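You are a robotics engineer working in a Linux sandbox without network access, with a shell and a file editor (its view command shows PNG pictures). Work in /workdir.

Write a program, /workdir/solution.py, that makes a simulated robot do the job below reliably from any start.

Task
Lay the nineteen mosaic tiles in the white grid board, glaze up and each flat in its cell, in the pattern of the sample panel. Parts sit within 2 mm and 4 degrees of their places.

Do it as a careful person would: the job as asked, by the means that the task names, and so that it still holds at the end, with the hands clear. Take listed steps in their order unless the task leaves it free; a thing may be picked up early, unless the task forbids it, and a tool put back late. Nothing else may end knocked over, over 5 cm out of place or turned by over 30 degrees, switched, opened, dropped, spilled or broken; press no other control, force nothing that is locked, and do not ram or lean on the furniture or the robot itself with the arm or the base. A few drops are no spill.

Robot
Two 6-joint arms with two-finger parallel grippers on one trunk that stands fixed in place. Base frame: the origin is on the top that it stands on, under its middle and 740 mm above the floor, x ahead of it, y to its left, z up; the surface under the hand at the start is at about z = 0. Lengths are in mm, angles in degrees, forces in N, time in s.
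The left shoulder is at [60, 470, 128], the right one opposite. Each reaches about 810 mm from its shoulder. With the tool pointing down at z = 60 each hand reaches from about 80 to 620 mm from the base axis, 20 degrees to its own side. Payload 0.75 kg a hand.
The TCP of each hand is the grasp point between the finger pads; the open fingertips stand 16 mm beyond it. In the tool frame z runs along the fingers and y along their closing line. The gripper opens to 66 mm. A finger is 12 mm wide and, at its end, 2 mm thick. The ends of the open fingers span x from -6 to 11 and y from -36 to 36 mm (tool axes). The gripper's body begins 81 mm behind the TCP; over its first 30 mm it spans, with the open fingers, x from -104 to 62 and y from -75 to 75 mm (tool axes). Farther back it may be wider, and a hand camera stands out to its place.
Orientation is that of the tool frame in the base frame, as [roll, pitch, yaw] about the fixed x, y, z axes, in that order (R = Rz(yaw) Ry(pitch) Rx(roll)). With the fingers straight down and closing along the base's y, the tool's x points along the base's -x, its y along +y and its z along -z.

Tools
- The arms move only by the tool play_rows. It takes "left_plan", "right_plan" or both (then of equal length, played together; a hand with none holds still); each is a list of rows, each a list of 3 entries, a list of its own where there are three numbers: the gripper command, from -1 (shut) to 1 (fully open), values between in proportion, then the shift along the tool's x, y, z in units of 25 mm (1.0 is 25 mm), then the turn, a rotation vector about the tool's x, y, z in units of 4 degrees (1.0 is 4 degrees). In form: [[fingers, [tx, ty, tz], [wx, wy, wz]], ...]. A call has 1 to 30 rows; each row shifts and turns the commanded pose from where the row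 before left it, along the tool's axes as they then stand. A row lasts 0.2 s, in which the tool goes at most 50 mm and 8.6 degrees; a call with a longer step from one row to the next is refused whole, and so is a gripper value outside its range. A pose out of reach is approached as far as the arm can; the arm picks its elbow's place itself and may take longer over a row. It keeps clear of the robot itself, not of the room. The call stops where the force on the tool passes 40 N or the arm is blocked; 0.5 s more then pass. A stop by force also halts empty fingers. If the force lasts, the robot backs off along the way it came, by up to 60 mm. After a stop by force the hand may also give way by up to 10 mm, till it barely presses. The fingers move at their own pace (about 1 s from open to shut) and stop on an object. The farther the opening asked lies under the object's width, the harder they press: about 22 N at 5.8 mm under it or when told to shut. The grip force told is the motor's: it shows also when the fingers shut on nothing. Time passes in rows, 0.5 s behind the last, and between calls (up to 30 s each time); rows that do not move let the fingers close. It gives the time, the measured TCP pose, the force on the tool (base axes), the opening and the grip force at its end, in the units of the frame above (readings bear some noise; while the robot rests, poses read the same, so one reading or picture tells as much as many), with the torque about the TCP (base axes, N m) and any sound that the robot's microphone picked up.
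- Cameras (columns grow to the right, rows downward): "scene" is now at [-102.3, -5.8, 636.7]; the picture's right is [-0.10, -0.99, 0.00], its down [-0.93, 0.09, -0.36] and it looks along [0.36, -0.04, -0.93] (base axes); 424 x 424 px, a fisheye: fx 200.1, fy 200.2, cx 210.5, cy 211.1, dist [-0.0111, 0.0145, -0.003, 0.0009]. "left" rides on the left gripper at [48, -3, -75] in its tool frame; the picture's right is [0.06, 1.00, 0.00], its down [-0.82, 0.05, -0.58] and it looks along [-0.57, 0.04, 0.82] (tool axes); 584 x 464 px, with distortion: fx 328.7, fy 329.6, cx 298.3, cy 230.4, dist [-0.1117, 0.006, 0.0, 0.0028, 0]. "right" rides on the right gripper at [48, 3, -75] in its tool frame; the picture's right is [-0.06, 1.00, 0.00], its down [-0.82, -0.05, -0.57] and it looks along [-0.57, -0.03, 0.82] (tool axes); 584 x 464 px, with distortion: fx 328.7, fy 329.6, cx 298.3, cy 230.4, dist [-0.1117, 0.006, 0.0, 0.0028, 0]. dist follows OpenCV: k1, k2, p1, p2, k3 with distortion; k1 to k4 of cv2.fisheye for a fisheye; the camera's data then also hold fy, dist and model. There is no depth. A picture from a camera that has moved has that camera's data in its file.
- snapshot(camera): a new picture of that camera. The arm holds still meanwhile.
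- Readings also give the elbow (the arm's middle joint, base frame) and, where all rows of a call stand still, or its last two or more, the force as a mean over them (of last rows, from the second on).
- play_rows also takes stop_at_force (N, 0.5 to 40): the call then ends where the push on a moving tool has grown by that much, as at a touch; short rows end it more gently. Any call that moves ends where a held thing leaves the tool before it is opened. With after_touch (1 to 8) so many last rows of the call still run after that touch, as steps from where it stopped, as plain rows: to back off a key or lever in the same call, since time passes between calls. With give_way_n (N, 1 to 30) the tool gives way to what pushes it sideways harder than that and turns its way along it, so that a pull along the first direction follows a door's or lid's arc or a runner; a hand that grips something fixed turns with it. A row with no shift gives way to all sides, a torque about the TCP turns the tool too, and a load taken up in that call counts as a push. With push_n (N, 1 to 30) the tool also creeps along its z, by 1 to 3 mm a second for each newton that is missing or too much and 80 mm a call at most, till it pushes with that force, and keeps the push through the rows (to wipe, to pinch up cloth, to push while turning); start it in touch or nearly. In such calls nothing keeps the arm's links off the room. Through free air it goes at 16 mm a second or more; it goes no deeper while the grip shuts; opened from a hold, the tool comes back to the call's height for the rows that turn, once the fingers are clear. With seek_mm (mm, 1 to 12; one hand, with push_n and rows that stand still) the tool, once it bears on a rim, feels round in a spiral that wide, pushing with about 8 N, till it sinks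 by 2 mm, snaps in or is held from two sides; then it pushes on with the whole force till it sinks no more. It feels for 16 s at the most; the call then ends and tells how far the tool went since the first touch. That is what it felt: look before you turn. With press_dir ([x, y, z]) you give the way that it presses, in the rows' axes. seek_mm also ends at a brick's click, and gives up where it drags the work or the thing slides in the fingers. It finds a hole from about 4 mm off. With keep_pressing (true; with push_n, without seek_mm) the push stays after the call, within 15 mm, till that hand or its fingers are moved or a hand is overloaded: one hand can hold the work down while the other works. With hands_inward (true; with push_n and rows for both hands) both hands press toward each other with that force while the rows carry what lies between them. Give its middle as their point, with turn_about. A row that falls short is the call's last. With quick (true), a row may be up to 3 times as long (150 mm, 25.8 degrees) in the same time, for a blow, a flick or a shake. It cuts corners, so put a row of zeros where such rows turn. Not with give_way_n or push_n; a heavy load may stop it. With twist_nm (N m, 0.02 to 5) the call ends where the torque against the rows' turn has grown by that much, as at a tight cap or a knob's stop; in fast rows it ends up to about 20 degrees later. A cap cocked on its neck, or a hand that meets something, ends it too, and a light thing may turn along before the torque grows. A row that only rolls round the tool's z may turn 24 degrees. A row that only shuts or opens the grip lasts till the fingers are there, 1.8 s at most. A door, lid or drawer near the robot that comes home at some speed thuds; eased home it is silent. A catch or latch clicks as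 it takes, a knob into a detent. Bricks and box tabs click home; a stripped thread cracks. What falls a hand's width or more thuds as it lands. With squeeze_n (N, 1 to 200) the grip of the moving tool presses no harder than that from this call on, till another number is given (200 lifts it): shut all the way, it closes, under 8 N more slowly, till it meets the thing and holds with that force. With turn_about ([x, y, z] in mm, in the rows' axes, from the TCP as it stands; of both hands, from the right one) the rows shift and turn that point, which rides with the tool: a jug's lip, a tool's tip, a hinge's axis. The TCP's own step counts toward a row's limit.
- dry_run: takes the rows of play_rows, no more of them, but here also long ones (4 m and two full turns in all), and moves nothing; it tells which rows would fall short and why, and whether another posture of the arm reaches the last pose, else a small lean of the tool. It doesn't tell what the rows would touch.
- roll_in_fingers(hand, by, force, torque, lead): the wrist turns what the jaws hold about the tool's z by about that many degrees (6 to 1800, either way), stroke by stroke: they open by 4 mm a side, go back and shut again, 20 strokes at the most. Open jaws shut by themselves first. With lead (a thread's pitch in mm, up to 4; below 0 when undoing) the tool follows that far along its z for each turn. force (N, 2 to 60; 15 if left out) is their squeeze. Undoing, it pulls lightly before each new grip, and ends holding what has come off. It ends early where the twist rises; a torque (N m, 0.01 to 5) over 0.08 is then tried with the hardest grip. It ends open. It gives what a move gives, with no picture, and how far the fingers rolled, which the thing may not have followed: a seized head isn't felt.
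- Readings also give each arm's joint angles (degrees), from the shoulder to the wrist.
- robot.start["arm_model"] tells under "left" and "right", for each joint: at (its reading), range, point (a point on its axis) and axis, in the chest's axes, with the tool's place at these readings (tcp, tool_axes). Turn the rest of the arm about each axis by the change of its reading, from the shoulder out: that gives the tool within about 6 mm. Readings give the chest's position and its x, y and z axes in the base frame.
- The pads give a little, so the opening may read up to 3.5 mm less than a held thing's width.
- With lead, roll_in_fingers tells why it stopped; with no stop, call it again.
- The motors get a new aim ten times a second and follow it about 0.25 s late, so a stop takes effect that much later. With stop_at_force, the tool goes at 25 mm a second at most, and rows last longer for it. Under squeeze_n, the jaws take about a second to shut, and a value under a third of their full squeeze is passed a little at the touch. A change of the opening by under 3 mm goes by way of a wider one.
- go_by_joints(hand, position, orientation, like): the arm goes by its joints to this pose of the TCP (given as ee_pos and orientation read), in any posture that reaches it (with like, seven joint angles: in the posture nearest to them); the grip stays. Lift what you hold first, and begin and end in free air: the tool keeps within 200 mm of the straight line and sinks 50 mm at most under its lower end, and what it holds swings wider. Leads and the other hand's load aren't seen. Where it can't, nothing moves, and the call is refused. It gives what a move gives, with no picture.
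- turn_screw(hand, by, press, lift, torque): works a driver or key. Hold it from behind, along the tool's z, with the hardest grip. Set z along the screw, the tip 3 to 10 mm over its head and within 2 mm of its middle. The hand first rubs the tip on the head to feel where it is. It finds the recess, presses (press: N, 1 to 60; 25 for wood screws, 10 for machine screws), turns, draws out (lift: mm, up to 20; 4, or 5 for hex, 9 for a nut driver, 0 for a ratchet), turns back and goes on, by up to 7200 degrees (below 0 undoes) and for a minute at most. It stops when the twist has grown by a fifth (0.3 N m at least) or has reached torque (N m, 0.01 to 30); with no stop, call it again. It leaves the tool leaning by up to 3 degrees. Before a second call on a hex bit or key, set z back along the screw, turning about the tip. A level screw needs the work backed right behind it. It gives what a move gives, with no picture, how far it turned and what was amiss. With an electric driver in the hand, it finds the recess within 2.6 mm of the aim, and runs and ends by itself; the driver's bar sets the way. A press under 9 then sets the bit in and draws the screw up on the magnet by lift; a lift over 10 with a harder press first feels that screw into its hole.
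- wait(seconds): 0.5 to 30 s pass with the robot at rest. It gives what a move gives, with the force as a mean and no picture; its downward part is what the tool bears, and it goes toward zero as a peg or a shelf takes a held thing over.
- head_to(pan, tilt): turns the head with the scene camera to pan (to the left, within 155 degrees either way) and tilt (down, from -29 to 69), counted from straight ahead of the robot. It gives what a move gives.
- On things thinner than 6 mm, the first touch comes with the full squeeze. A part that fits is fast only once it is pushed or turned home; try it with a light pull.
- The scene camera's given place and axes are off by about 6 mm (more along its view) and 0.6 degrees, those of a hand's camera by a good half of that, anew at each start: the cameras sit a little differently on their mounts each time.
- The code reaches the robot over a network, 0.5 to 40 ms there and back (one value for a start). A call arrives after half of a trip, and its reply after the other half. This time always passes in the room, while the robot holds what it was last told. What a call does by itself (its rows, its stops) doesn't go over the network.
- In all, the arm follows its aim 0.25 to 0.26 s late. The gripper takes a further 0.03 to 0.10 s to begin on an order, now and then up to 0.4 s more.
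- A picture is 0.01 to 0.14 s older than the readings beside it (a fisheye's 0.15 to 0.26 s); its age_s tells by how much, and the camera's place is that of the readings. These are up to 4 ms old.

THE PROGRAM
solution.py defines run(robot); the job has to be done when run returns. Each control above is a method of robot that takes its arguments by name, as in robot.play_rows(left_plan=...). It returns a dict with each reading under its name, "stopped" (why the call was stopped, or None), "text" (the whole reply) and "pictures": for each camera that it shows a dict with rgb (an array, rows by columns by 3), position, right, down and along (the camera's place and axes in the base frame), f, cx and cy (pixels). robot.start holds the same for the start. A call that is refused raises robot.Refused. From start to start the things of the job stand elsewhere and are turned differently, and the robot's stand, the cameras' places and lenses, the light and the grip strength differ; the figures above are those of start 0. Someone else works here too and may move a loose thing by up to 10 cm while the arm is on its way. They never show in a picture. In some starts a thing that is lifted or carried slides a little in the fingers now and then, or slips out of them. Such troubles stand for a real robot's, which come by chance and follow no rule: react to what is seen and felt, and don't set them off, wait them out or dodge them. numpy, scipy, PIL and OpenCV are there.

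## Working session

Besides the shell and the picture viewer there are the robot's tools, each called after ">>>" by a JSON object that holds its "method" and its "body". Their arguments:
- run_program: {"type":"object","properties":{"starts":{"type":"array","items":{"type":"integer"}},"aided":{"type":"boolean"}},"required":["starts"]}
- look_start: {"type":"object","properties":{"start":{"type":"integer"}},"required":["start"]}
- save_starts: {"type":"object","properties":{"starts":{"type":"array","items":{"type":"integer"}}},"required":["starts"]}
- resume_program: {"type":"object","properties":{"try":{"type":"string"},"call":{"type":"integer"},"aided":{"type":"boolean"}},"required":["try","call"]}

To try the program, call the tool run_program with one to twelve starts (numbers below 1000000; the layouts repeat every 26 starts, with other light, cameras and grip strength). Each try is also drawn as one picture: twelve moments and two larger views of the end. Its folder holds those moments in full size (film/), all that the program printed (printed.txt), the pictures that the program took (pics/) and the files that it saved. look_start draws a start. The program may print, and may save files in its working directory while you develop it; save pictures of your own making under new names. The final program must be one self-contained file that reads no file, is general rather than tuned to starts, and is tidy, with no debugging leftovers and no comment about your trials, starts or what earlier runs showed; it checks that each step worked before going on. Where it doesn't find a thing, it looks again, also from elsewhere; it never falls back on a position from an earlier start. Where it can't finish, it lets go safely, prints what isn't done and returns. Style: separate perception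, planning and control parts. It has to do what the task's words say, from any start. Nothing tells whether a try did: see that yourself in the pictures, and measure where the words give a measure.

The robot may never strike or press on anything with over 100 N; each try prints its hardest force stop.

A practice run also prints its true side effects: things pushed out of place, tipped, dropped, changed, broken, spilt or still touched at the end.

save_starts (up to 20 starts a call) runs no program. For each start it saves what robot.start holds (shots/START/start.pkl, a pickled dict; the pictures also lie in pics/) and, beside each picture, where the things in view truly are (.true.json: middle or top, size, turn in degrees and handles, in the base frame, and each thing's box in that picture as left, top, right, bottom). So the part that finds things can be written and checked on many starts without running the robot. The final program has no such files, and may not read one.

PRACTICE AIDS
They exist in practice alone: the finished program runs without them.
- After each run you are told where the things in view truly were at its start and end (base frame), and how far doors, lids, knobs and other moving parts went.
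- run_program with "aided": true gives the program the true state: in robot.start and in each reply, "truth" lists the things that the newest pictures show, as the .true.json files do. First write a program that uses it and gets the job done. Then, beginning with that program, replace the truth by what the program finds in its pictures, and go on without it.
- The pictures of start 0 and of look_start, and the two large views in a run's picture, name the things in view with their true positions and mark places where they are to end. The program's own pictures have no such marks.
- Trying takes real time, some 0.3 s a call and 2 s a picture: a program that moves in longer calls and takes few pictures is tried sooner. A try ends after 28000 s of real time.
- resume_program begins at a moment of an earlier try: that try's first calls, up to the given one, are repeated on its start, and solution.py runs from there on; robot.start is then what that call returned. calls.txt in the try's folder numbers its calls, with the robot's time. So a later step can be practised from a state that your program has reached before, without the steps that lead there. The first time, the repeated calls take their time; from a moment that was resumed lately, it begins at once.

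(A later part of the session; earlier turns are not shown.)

```bash
cd /workdir && cat src/c_planning.py src/d_control.py
```

```text
# ======================================================================
# Planning
# ======================================================================

GRIP_DEPTH = 7.0                  # of the fingertips under a tile's top
SHALLOW_DEPTH = 4.0               # the same, where they have to stay over the board's ribs
PITCHES = np.array([0, 10, -10, 20, -20, 30, -30]) * DEG
STEEP_PITCHES = np.array([5, -5, 15, -15, 25, -25, 35, -35, 40, -40, 45, -45]) * DEG
NARROW_OPENING = 2 * TILE_RADIUS + 8
CARRY_HEIGHT = 60.0               # of the fingertips over the table
LOOK_BACK = 75.0
RELAY_COST = 7.0
RELAY_SPOTS = [shift(x, y, TILE_THICKNESS) for x in (-121, 121) for y in (-109, 109)]

CAMERA = np.array([48.0, 0.0, -75.0])
# Balls (x, y, z, radius) in the tool's frame that enclose the hand's body and its open fingers.
BODY = np.array([(52, 0, -81, 17), (0, -58, -90, 26), (0, 58, -90, 26), (-45, 0, -122, 22), (-88, -12, -118, 30),
                 (-88, 12, -118, 30), (0, 0, -110, 42), (0, 0, -155, 42), (0, 0, -200, 42)])
HAND = np.r_[BODY, [(x, sign * y, z, radius) for sign in (-1, 1)
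                    for x, y, z, radius in ((4, 32, 10, 4), (2, 44, -25, 18), (0, 48, -55, 28))]]
FOOT_BERTH = np.array([(-15, 0, -138, 201), (0, -34, -38, 156), (0, 34, -38, 156)])   # what the robot keeps off its feet


def box_distance(points, box):
    beyond = np.maximum(box[0] - points, points - box[1])
    return np.linalg.norm(np.maximum(beyond, 0), axis=1) + np.minimum(beyond.max(1), 0)


def hexagon_distance(points, frame):
    return (apply(inverse(frame), points) @ FLATS.T).max(1) - TILE_RADIUS


def at_height(tool, height):
    return shift(z=height - apply(tool, FINGERTIP)[2]) @ tool


def lifted(tool):
    return at_height(tool, max(CARRY_HEIGHT, apply(tool, FINGERTIP)[2]))


@dataclass(frozen=True)
class Grip:
    """How the fingers take a tile: across which flat sides, how pitched, off-centre, askew and deep."""
    flat: int
    pitch: float
    slide: float = 0.0            # toward the camera
    twist: float = 0.0
    depth: float = GRIP_DEPTH

    @cached_property
    def tool(self):
        """The tool's pose in the tile's frame."""
        depth = min(self.depth, TILE_THICKNESS - 1 - FINGERTIP_WIDTH / 2 * abs(np.sin(self.pitch)))
        tips = tool_down((self.slide, 0, -depth), self.twist, self.pitch)
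        return turn(2, (self.flat * 60 - 90) * DEG) @ tips @ pose(-FINGERTIP)

    @property
    def held(self):
        """The tile's pose in the tool's frame, once the fingers have squared it up."""
        return inverse(replace(self, twist=0.0).tool)

    @property
    def excess(self):
        """By how much the grip is too steep for the camera to guide a tile into a cell."""
        return self.pitch - np.clip(self.pitch, PITCHES.min(), PITCHES.max())

    @property
    def set_down(self):
        """A pose, in the tool's frame, to bring onto a surface; from a steep grip the tile lands edge first."""
        return replace(self, pitch=self.pitch - self.excess).held @ shift(z=-30 * abs(np.sin(self.excess)))

    def clutter(self, tile, margin):
        """How many points of what lies beside a tile are in the way of the fingers."""
        x, y, z = (apply(inverse(self.tool), tile.clutter) - FINGERTIP).T
        reach = FINGERTIP_WIDTH / 2 + margin
        return np.sum((z < 1) & (x < reach - z * FINGER_BACK[0]) & (x > -reach - z * FINGER_PALM[0])
                      & (abs(y) < NARROW_OPENING / 2 + 1.5 + margin - z * FINGER_BACK[1]))


PLAIN_GRIPS = [Grip(*style) for style in itertools.product(range(6), PITCHES)]
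ODD_GRIPS = [Grip(*style) for style in itertools.product(
    range(6), np.r_[PITCHES, STEEP_PITCHES], (0, -6, 6), (0, -9 * DEG, 9 * DEG))]


@dataclass
class Move:
    cost: float
    side: str
    tile: Tile
    grip: Grip
    cell: int = None              # None where the tile goes to a relay spot
    spot: np.ndarray = None       # where it goes, in the board's frame


class Planner:
    """Chooses grips, poses and paths that the arms reach and that keep them clear of the room."""

    def __init__(self, kinematics, panel, table):
        self.kinematics, self.panel, self.table = kinematics, panel, table
        shoulders = np.array([kin.shoulder for kin in kinematics.values()])
        self.fence = np.array([[-300, shoulders[:, 1].min() - 135], [panel[0, 3] + 95, shoulders[:, 1].max() + 135]])
        self.posts = np.array([(0, 0, z, 56) for z in range(0, 420, 35)]
                              + [(x, y, z, 74) for x, y, _ in shoulders for z in range(0, 180, 35)])
        self.rated = {}

    def shift_room(self, offset):
        self.panel, self.table = shift(*offset) @ self.panel, self.table + offset

    def widen(self, place):
        """Makes room for a hand round a thing, but not beyond the table, where a wall may stand."""
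        room = np.clip(place[:2] + [[-112], [112]], self.table[0] + 8, self.table[1] - 8)
        self.fence = np.array([np.minimum(self.fence[0], room[0]), np.maximum(self.fence[1], room[1])])

    def panel_distance(self, points):
        return box_distance(apply(inverse(self.panel), points), PANEL_BOX)

    def clearance(self, kin, q, tool):
        """The least room, beyond what they need, between the hand or elbow and what stands about."""
        balls, radii = apply(tool, HAND[:, :3]), HAND[:, 3]
        elbow, foot = kin.elbow(q)[:2], np.r_[kin.shoulder[:2], 18]
        return min((balls[:, 2] - radii)[:len(BODY)].min() - 28,
                   (np.linalg.norm(apply(tool, FOOT_BERTH[:, :3]) - foot, axis=1) - FOOT_BERTH[:, 3]).min(),
                   (np.minimum(balls[:, :2] - self.fence[0], self.fence[1] - balls[:, :2]).min(1) - radii).min(),
                   np.min([elbow - self.fence[0], self.fence[1] - elbow]) - 40,
                   (self.panel_distance(balls) - radii).min() - 6,
                   (cdist(balls, self.posts[:, :3]) - radii[:, None] - self.posts[:, 3]).min())

    def strain(self, side, *tools, slack=0.0):
        """How awkward the worst of these poses is; infinite if one is out of reach or collides.
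        A slack of 1 uses up part of the margins, for poses that have turned out otherwise than planned."""
        kin, worst = self.kinematics[side], 0.0
        for tool in tools:
            q = kin.joints(tool)
            leeway = kin.leeway(q)
            clearance = self.clearance(kin, q, tool) if leeway > -3.5 * DEG * slack else -np.inf
            if clearance < -5 * slack:
                return np.inf
            worst = max(worst, (max(32 - clearance, 0) / 14) ** 2 + max(1 - leeway / (14 * DEG), 0) ** 2 * 2)
        return worst

    def route(self, side, start, end, step=32):
        """Poses, one a row, that lead from start to end, drawing the hand in, out or up where needed; or None."""
        kin, best = self.kinematics[side], (-np.inf, None)
        height = min(max(apply(t, FINGERTIP)[2] for t in (start, end)), 150)
        inward = -np.sign(kin.shoulder[1]) * 20 * DEG
        for azimuth, level, radius in [(None, None, None),
                                       *itertools.product((None, inward), (height, 200), (520, 440, 360, 290))]:
            stops = [start, end]
            if radius:
                stops[1:1] = [at_height(kin.from_polar(azimuth or polar[0], radius, 0, polar[3]) @ turn(1, np.pi), level)
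                              for polar in map(kin.polar, stops)]
            poses = [tool for a, b in zip(stops, stops[1:]) for tool in kin.sweep(a, b, step)]
            joints = [kin.joints(tool) for tool in [start] + poses]
            room = [self.clearance(kin, q, tool) for q, tool in zip(joints, [start] + poses)]
            leeway = [kin.leeway(q) for q in joints]
            if min(leeway) < min(leeway[0], leeway[-1], 0) - 2 * DEG:
                continue
            spare = min(room) - min(room[0], room[-1], 20)
            if spare > -3:
                return poses
            if spare > best[0] and min(room) > -6:
                best = spare, poses
        return best[1]

    def viewpoint(self, side, target, distance, swing=0.0, unlike=None):
        """A tool pose from which the hand camera looks down at a target, or None. With unlike,
        the place of another camera, the two see the target from clearly different directions."""
        kin, best = self.kinematics[side], (np.inf, None)
        azimuth = np.arctan2(*(target - kin.shoulder)[1::-1])
        for yaw, pitch in itertools.product((0, 25, -25, 60, -60, 100, -100, 150, -150), (20, 10, 0, -10, -20)):
            tool = tool_down(target, azimuth + swing + yaw * DEG, pitch * DEG)
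            tool = tool @ shift(0.44 * distance - CAMERA[0], 0, -0.9 * distance - CAMERA[2])
            cost = abs(yaw) / 50 + (20 - pitch) / 12
            if unlike is not None:
                base = np.linalg.norm(parallax(apply(tool, CAMERA), target) - parallax(unlike, target))
                cost += 25 * max(0.62 - base, 0) if base > 0.4 else np.inf
            if cost < best[0] and apply(tool, FINGERTIP)[2] > CARRY_HEIGHT - 1:
                cost += self.strain(side, tool)
                best = (cost, tool) if cost < best[0] else best
        return best[1]

    def calibration_poses(self, side, board, count=6):
        """Varied poses from which a hand's camera sees the board; the first has the widest view."""
        kin = self.kinematics[side]
        toward = unit((kin.shoulder - board[:3, 3]) * [1, 1, 0])
        first = self.viewpoint(side, board[:3, 3] + 40 * toward, 300)
        options = []
        for out, across, yaw, pitch, distance in itertools.product(
                (-20, 40, 80), (-60, 60), (-140, -70, 0, 70, 140), (-15, 0, 22), (190, 270)):
            target = board[:3, 3] + out * toward + across * np.cross(UP, toward)
            tool = tool_down(target, np.arctan2(-toward[1], -toward[0]) + yaw * DEG, pitch * DEG)
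            tool = tool @ shift(0.5 * distance - CAMERA[0], 0, -0.866 * distance - CAMERA[2])
            if apply(tool, FINGERTIP)[2] > CARRY_HEIGHT + 15 and self.strain(side, tool) < 0.3:
                options.append(tool)
        chosen = [] if first is None else [first]
        weights = np.array([3, 2, 2, 2, 2, 0.6])
        while options and len(chosen) < count:
            gaps = [min((np.linalg.norm((kin.joints(a) - kin.joints(b)) * weights) for b in chosen), default=0)
                    for a in options]
            chosen.append(options.pop(int(np.argmax(gaps))))
        return chosen[:1] + sorted(chosen[1:], key=lambda tool: kin.joints(tool)[5])

    def pick_cost(self, side, tile, grip, others, slack=0.0):
        tool = tile.frame @ grip.tool
        cost = self.strain(side, tool, tool @ shift(z=-LOOK_BACK), lifted(tool), slack=slack)
        if np.isinf(cost):
            return cost
        tips = apply(tool, [FINGERTIP + [x, y, 0] for x in (-6, 6) for y in (-38, -30, 30, 38)])
        blocked = any(hexagon_distance(tips, other).min() < 2 and other[2, 3] > tips[:, 2].min() - 2
                      for other in tile.neighbours(others))
        failures = sum((abs(failed[:3, 1] @ tool[:3, 1]) > 0.9) + (np.trace(failed[:3, :3].T @ tool[:3, :3]) > 2.98)
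                       for failed in tile.setbacks)
        oddness = abs(grip.slide) / 8 + 8 * abs(grip.twist) + 30 * max(-grip.excess, 0)
        crowding = min(grip.clutter(tile, margin=3.5), 6) / 3 + 5 * np.sqrt(grip.clutter(tile, margin=1.0))
        return (cost + 12 * blocked + crowding + 4 * failures + oddness
                + 2 * abs(tool[2, 1]) + (tilt_of(tool) / (25 * DEG)) ** 2)

    def grips(self, tile, others):
        """The best grip on a tile, with its cost, for each side and pitch. Steep, off-centre
        and askew grips are weighed only where no plain one is good."""
        key = (tile.frame.tobytes(), tile.clutter.tobytes(), len(tile.setbacks), len(tile.neighbours(others)),
               (self.fence // 5).tobytes())
        if key not in self.rated:
            best = self.rated[key] = {}
            sides = [side for side in SIDES if np.linalg.norm(tile.place - self.kinematics[side].shoulder) < 810]
            for choice, slack, enough in ((PLAIN_GRIPS, 0, 6), (ODD_GRIPS, 0, 25), (ODD_GRIPS, 0.9, 0)):
                for side, grip in itertools.product(sides, choice):
                    cost = self.pick_cost(side, tile, grip, others, slack)
                    if cost < best.get((side, grip.pitch), [np.inf])[0]:
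                        best[side, grip.pitch] = cost, grip
                if any(cost < enough for cost, _ in best.values()):
                    break
        return self.rated[key]

    def best_drop(self, side, board, spot, held, others, slack=0.0):
        """Cost and turn of the best way to lay a held tile on a spot of the board: with
        few tiles beside the fingers, and with the camera over the board."""
        options = []
        for k in range(6):
            tool = board @ spot @ turn(2, k * 60 * DEG) @ inverse(held)
            cost = self.strain(side, tool, lifted(tool), slack=slack)
            if cost < np.inf:
                beside = apply(tool, [FINGERTIP + [0, y, 0] for y in (-42, 42)])
                neighbours = sum(np.linalg.norm(beside[:, :2] - other[:2, 3], axis=1).min() < 32 for other in others)
                outside = np.linalg.norm(apply(tool, FINGERTIP + [50, 0, 0])[:2] - board[:2, 3]) > 130
                cost += 0.6 * neighbours + 0.7 * outside + abs(self.kinematics[side].joints(tool)[5]) / 8
            options.append((cost, k * 60 * DEG))
        return min(options)

    def ways(self, tiles, board, spot, others, cell=None):
        """The moves that bring one of the tiles straight to a spot, which may be a cell's seat."""
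        drops = {}
        for tile in tiles:
            for (side, pitch), (cost, grip) in self.grips(tile, others).items():
                if cell is not None and grip.excess:
                    continue
                if (side, pitch) not in drops:
                    drops[side, pitch] = (self.best_drop(side, board, spot, Grip(0, pitch).set_down, others)[0]
                                          + (cell is not None) * (pitch / ((14 if pitch < 0 else 18) * DEG)) ** 2)
                cost += drops[side, pitch] + 2 * len(tile.setbacks) - tile.place[1] / 400
                if cost < np.inf:
                    yield Move(cost, side, tile, grip, cell, spot)

    def free_spots(self, board, others):
        return [spot for spot in RELAY_SPOTS
                if all(np.linalg.norm((board @ spot)[:2, 3] - other[:2, 3]) > 62 for other in others)]

    def set_down(self, side, board, spots, grip, others):
        """The best of these relay spots for a held tile, and the tool's pose there; or None."""
        drops = [(*self.best_drop(side, board, spot, grip.set_down, others, 1), spot) for spot in spots]
        cost, twist, spot = min(drops, key=lambda drop: drop[0], default=(np.inf, 0, None))
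        return (spot, board @ spot @ turn(2, twist) @ inverse(grip.set_down)) if cost < np.inf else None

    def moves_to(self, cell, board, candidates, others):
        """Moves that bring one of the candidates to a cell, or, where no grip suits both places,
        to a corner of the board from which it is picked up anew."""
        moves = list(self.ways(candidates, board, seat(cell), others, cell))
        if candidates and min((move.cost for move in moves), default=np.inf) > RELAY_COST:
            for spot in self.free_spots(board, others):
                relayed = Tile(board @ spot, candidates[0].colour, 0)
                onward = min((move.cost for move in self.ways([relayed], board, seat(cell), others, cell)), default=np.inf)
                if onward < np.inf:
                    moves += [replace(move, cost=move.cost + onward + RELAY_COST)
                              for move in self.ways(candidates, board, spot, others)]
        return moves

    def next_move(self, board, wanted, tiles, laid):
        """The next move: tiles that lie astray on the cells go first, then the board is filled
        from left to right. wanted maps open cells to colours."""
        others = [tile.frame for tile in tiles] + [board @ seat(cell) for cell in laid]
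        order = sorted(wanted, key=lambda cell: -(board @ seat(cell))[1, 3])
        covering = {cell: [tile for tile in tiles if np.linalg.norm((tile.frame - board @ seat(cell))[:2, 3]) < 54]
                    for cell in range(len(CELLS))}
        strays = [tile for tile in tiles if any(tile in on for on in covering.values())]
        for group in [[tile] for tile in sorted(strays, key=lambda tile: -tile.place[2])] + [tiles]:
            for cell in order:
                fitting = [tile for tile in group if tile.colour == wanted[cell] and covering[cell] in ([], [tile])]
                moves = self.moves_to(cell, board, fitting, others)
                if moves:
                    return min(moves, key=lambda move: move.cost)
            moves = [move for spot in self.free_spots(board, others) if group is not tiles
                     for move in self.ways(group, board, spot, others)]
            if moves:
                return min(moves, key=lambda move: move.cost)
        return None


# ======================================================================
# Control
# ======================================================================

class Setback(Exception):
    """A step didn't work; the job goes on from a fresh look."""


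class Arm:
    """One arm with its gripper and camera. Poses are true ones: the calibrated errors of the
    readings, the arm's sag and the friction of its joints are made up for here."""

    FULL_OPENING = 66.0
    JITTER = np.array([0.14, 0.3, 0.28, 0.13, 0.22, 0.16]) * DEG    # by which a joint misses a small step
    JOINT_SETS = [list(s) for n in range(1, 7) for s in itertools.combinations(range(6), n)]

    def __init__(self, robot, side):
        self.robot, self.side = robot, side
        shoulder = np.add(robot.start["arm_model"][side]["point"][1], robot.start["chest position"])
        self.kin = Kinematics(np.round(shoulder))
        self.take(robot.start)
        self.given_mount = inverse(self.reading) @ View(robot.start["pictures"][side]).camera
        self.mount = self.given_mount
        self.errors = np.zeros(9)
        self.cast = np.ones(3)
        self.aim = self.reading
        self.opening = self.FULL_OPENING
        self.trim = np.zeros((2, 6))
        self.heading = np.zeros(6)

    def take(self, reply):
        rotation = Rotation.from_euler("xyz", reply[self.side + "_orientation"], degrees=True)
        self.reading = pose(reply[self.side + "_ee_pos"], rotation.as_matrix())
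        self.width = reply[self.side + "_gripper_width"]

    @property
    def q(self):
        """The joint angles as read."""
        return self.kin.joints(self.reading)

    @property
    def tool(self):
        return self.kin.forward(self.q + self.kin.error(self.q, self.errors))

    def joints_for(self, tool):
        q = self.kin.joints(tool)
        return q - self.kin.error(q - self.errors[:6], self.errors)

    def look(self):
        view = View(self.robot.snapshot(camera=self.side)["pictures"][self.side], self.cast)
        view.camera = self.tool @ self.mount
        hide_fingers(view, self.tool, self.width)
        trace('look', self, view)
        return view

    def lead(self, q):
        """How far each joint's aim must lie from q to get there, going the way it is heading."""
        upper, forearm, hand = self.kin.levers(q)
        load = upper + 0.65 * forearm + 0.25 * hand
        sag = np.array([0, 3.45 * load + 0.06, 2.3 * forearm - 0.27, 0, 1.3 * hand + 0.05, 0])
        friction = np.array([0.21, 1.82 * abs(load) + 0.465, 0.45, 0.14, 0.24, 0.14])
        trim = self.trim.mean(0) + self.heading * (self.trim[1] - self.trim[0]) / 2
        return (self.heading * friction - sag) * DEG + trim

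    def anchor(self, aim):
        """Goes by the joints to a pose in free air, after which the commanded pose is known for sure."""
        angles = Rotation.from_matrix(aim[:3, :3]).as_euler("xyz", degrees=True)
        try:
            self.take(self.robot.go_by_joints(hand=self.side, position=aim[:3, 3].tolist(), orientation=angles.tolist()))
            self.aim = aim
        except self.robot.Refused:
            trace('REFUSED', self.side)
            self.aim = self.kin.forward(self.q + self.lead(self.q))

    def send(self, rows):
        """Plays rows; returns what has kept them from being played to their end, or None."""
        try:
            reply = self.robot.play_rows(**{self.side + "_plan": rows})
        except self.robot.Refused as refusal:
            return f"refused ({refusal})"
        self.take(reply)
        trace('reply', reply)
        return reply["stopped"] or ("out of reach" if "out of reach" in reply["text"] else None)

    def play(self, aims):
        rows, fingers = [], 2 * self.opening / self.FULL_OPENING - 1
        for aim in aims:
            origin, step = self.aim, inverse(self.aim) @ aim
            vector = np.r_[step[:3, 3], rotation_vector(step)]
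            parts = int(max(np.linalg.norm(vector[:3]) / 48, np.linalg.norm(vector[3:]) / (8.4 * DEG))) + 1
            for k in range(1, parts + 1):
                step = inverse(self.aim) @ origin @ motion(vector * k / parts)
                rows.append([fingers, (step[:3, 3] / 25).tolist(), (rotation_vector(step) / (4 * DEG)).tolist()])
                self.aim = origin @ motion(vector * k / parts)
        for k in range(0, len(rows), 30):
            trouble = self.send(rows[k:k + 30])
            if trouble:
                self.resync()
                raise Setback(f"the {self.side} arm was stopped: {trouble}")
        if np.abs(self.kin.joints(self.aim) - self.q - self.lead(self.q)).max() > 4 * DEG:
            self.resync()
            raise Setback(f"the {self.side} arm fell short of its aim")

    def resync(self):
        """After a stop the commanded pose is unknown: rises a little if low, and sets it anew."""
        fingers = 2 * self.opening / self.FULL_OPENING - 1
        rise = np.clip(CARRY_HEIGHT - apply(self.tool, FINGERTIP)[2], 0, 45)
        row = [fingers, (self.reading[2, :3] * rise / 3 / 25).tolist(), [0, 0, 0]]
        self.send([row] * 3)
        self.heading, self.trim = np.zeros(6), np.zeros((2, 6))
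        self.anchor(self.kin.forward(self.q + self.lead(self.q)))

    def follow(self, poses):
        """Goes through the poses, one a row."""
        start = q = self.q
        aims = []
        for tool in poses:
            following = self.joints_for(tool)
            self.heading = np.where(abs(following - q) > 0.04 * DEG, np.sign(following - q), self.heading)
            q = following
            aims.append(self.kin.forward(q + self.lead(q)))
        self.play(aims + aims[-1:])
        trace('move', self, start, q, 'follow')

    def glide(self, target, step=8.0):
        """Goes to a nearby pose in a straight line."""
        start = self.tool
        way = difference(target, start)
        count = int(max(np.linalg.norm(way[:3]) / step, np.linalg.norm(way[3:]) / (3 * DEG))) + 1
        self.follow([pose(start[:3, 3] + t * way[:3], motion(t * way)[:3, :3] @ start[:3, :3])
                     for t in np.arange(1, count + 1) / count])

    def settle(self, target, point, tolerance, tries=8):
        """Corrects the pose of a point of the tool with the joints that disturb it least.
        The tolerance is for level offset, height, tilt and yaw."""
        tolerance = np.array(tolerance)[[0, 0, 1, 2, 2, 3]]

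        def size(error):
            return max(np.hypot(*error[:2]), abs(error[2]), np.hypot(*error[3:5]), abs(error[5]))

        for attempt in range(tries + 1):
            error = difference(target @ point, self.tool @ point) / tolerance
            if size(error) <= 1 or attempt == tries:
                trace('settled', attempt, round(size(error), 2), error * tolerance * [1, 1, 1, 57.3, 57.3, 57.3])
                return
            q = self.q
            effect = self.kin.jacobian(self.kin.joints(self.tool), point) / tolerance[:, None]
            best, step = np.inf, None
            for joints in self.JOINT_SETS:
                columns = effect[:, joints]
                change = np.linalg.lstsq(columns, error, rcond=None)[0]
                left = error - columns @ change
                cost = 2 * left @ left + 20 * (size(left) > 0.9) + np.sum((columns * self.JITTER[joints]) ** 2)
                if cost < best:
                    best, step = cost, np.zeros(6)
                    step[joints] = change
            step *= min(1, 4 * DEG / (abs(step).max() + 1e-9))
            self.heading = np.sign(step)
            self.play([self.kin.forward(q + step + self.lead(q + step))])
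            trace('move', self, q, q + step, 'settle')
            self.learn(q)

    def learn(self, start):
        """Adjusts the leads of the joints that were just driven to what they showed."""
        miss = self.kin.joints(self.aim) - self.q - self.lead(self.q)
        moved = (self.q - start) * self.heading > 0.05 * DEG
        for j in np.flatnonzero(self.heading):
            if moved[j] or miss[j] * self.heading[j] > 0:
                way = int(self.heading[j] > 0)
                self.trim[way, j] += 0.4 * miss[j]
                self.trim[1 - way, j] += 0.2 * miss[j]
        self.trim = np.clip(self.trim, -0.8 * DEG, 0.8 * DEG)

    def open_to(self, opening):
        self.opening = opening
        self.play([self.aim])
        trace('opening', opening, self.width)

    @property
    def holds_tile(self):
        return self.opening == 0 and 2 * TILE_RADIUS - 6 < self.width < 2 * TILE_RADIUS + 2.5
```

```bash
cd /workdir && python3 - <<'EOF'
p='src/a_geometry.py'
s=open(p).read()
doc='''"""Lays nineteen hexagonal mosaic tiles in the grid board, in the pattern of the sample panel.

The head camera reads the sample and finds the board, on which both arms are then calibrated.
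The hand cameras find the tiles, guide each one over its cell and check that it lies flat.
The file's parts are geometry, perception, planning, control and the job that ties them together.
"""

'''
if not s.startswith('"""'):
    open(p,'w').write(doc+s)
EOF
dev/build.sh final && python3 dev/lint.py | grep -v "^unused [^gm]"; grep -n "trace" solution.py; cat dev/sum.sh; cat dev/logger.py | head -120
```

```text
1912 solution.py
unused globals ['cell', 'flat', 'run']
unused methods []
1089:        failures = sum((abs(failed[:3, 1] @ tool[:3, 1]) > 0.9) + (np.trace(failed[:3, :3].T @ tool[:3, :3]) > 2.98)
#!/bin/bash
# setbacks per try
for d in runs/$1_start*; do echo "== ${d#runs/} $(grep -E '^\[[0-9]+\] END' $d/out.txt) nudges $(grep -c NUDGED $d/out.txt) relays $(grep -c 'cell None' $d/out.txt) searches $(grep -c searched $d/out.txt)"
grep -E '^\[[0-9]+\] (SETBACK|REFUSED|CRASH)' $d/out.txt | sed -E 's/^\[([0-9]+)\] (SETBACK )?/\1 /' | awk '{c=$1; $1=""; k=substr($0,1,90); if(!(k in a)) o[n++]=k; a[k]=a[k]" "c} END{for(i=0;i<n;i++) print "   " o[i] ":" a[o[i]]}'; done


import pickle, time, traceback
_out=open('out.txt','w'); _t0=time.time()
np.set_printoptions(suppress=True,linewidth=220,precision=1)
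LOG=dict(moves=[],looks=[],truth=[],texts=[]); _calls=[0]; _truth=[None]
def say(*a):
    _out.write(f'[{_calls[0]}] '+' '.join(str(x) for x in a)+'\n'); _out.flush()
def trace(tag,*a):
    if tag=='move':
        s,start,wanted,kind=a
        LOG['moves'].append(dict(call=_calls[0],side=s.side,tag=kind,start=start,wanted=wanted,q=s.q,aim=s.kin.joints(s.aim),heading=s.heading.copy(),trim=s.trim.copy()))
    elif tag=='look':
        s,v=a; j=_job[0]
        LOG['looks'].append(dict(call=_calls[0],side=s.side,camera=v.camera.copy(),tool=s.tool,reading=s.reading,width=s.width,opening=s.opening,cast=s.cast,balanced=True,truth=_truth[0],board=j.board,laid=dict(j.laid),notes=[],lens=dict(f=v.focal[0],fy=v.focal[1],cx=v.centre[0],cy=v.centre[1],dist=v.distortion),png=cv2.imencode('.png',np.clip(v.rgb+.5,0,255).astype(np.uint8))[1].tobytes()))
    elif tag=='reply':
        t=a[0]['text']
        if a[0]['stopped'] or 'short' in t or 'sound' in t or 'heard' in t: say('TEXT',' | '.join(l for l in t.split('\n') if not l.startswith(('left_','right_','chest','head','t:')))[:400])
    elif tag=='tile':
        t=a[0]; best=''
        if _truth[0]:
            T=[x for x in _truth[0] if x['name']=='mosaic tile']
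            if T:
                x=min(T,key=lambda x:np.linalg.norm(t.place-x['centre'])); best=f"err {(t.frame@shift(z=-5.25))[:3,3]-x['centre']} true tilt {x['tilt']}"
        say('  tile',t.colour,t.place,round(tilt_of(t.frame)/DEG),'d',round(t.distance),best)
    elif tag=='held':
        s,h=a; p=apply(inverse(h),FINGERTIP)
        LOG['looks'][-1]['held']=h
        say('  held tips',p,'pitch',round(np.arctan2(h[0,2],-h[2,2])/DEG,1),'roll',round(h[1,2]/DEG,1),'yaw',round(wrap(np.arctan2(h[1,1],h[1,0]),60*DEG)/DEG,1),'w',s.width)
    elif tag=='seating':
        cell,colour,off,j=a; tr=''
        LOG['looks'][-1]['seating']=(cell,colour,off,j.board.copy())
        if _truth[0]:
            T=[x for x in _truth[0] if x['name']=='mosaic tile']; p=(j.board@seat(cell))[:3,3]
            if T:
                x=min(T,key=lambda x:np.linalg.norm(p-x['centre'])); tr=f"true {x['centre']} tilt {x['tilt']}"
        say('SEATING',cell,colour,None if off is None else f'{off[:3,3]} {rotation_vector(off)/DEG}',tr)
    elif tag=='end':
        say('END',len(a[0].laid),round(time.time()-_t0),'s real',round(time.process_time()),'s cpu')
    else:
        if LOG['looks']: LOG['looks'][-1]['notes'].append((tag,[x if isinstance(x,(int,float,str,np.ndarray,np.generic)) else str(x) for x in a]))
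        say(('' if tag.isupper() else '  ')+tag,*a)
class _Robot:
    def __init__(s,r): s._r=r
    def __getattr__(s,k):
        f=getattr(s._r,k)
        if k in('start','Refused'): return f
        def g(**kw):
            r=f(**kw); _calls[0]+=1
            if k=='snapshot': _truth[0]=r.get('truth')
            return r
        return g
_job=[None]; _init=Job.__init__
def _ji(self,r): _job[0]=self; _init(self,r)
Job.__init__=_ji
_run=run
def run(robot):
    try: _run(_Robot(robot))
    except Exception: say('CRASH',traceback.format_exc()); raise
    finally: pickle.dump(LOG,open('log.pkl','wb'))
```

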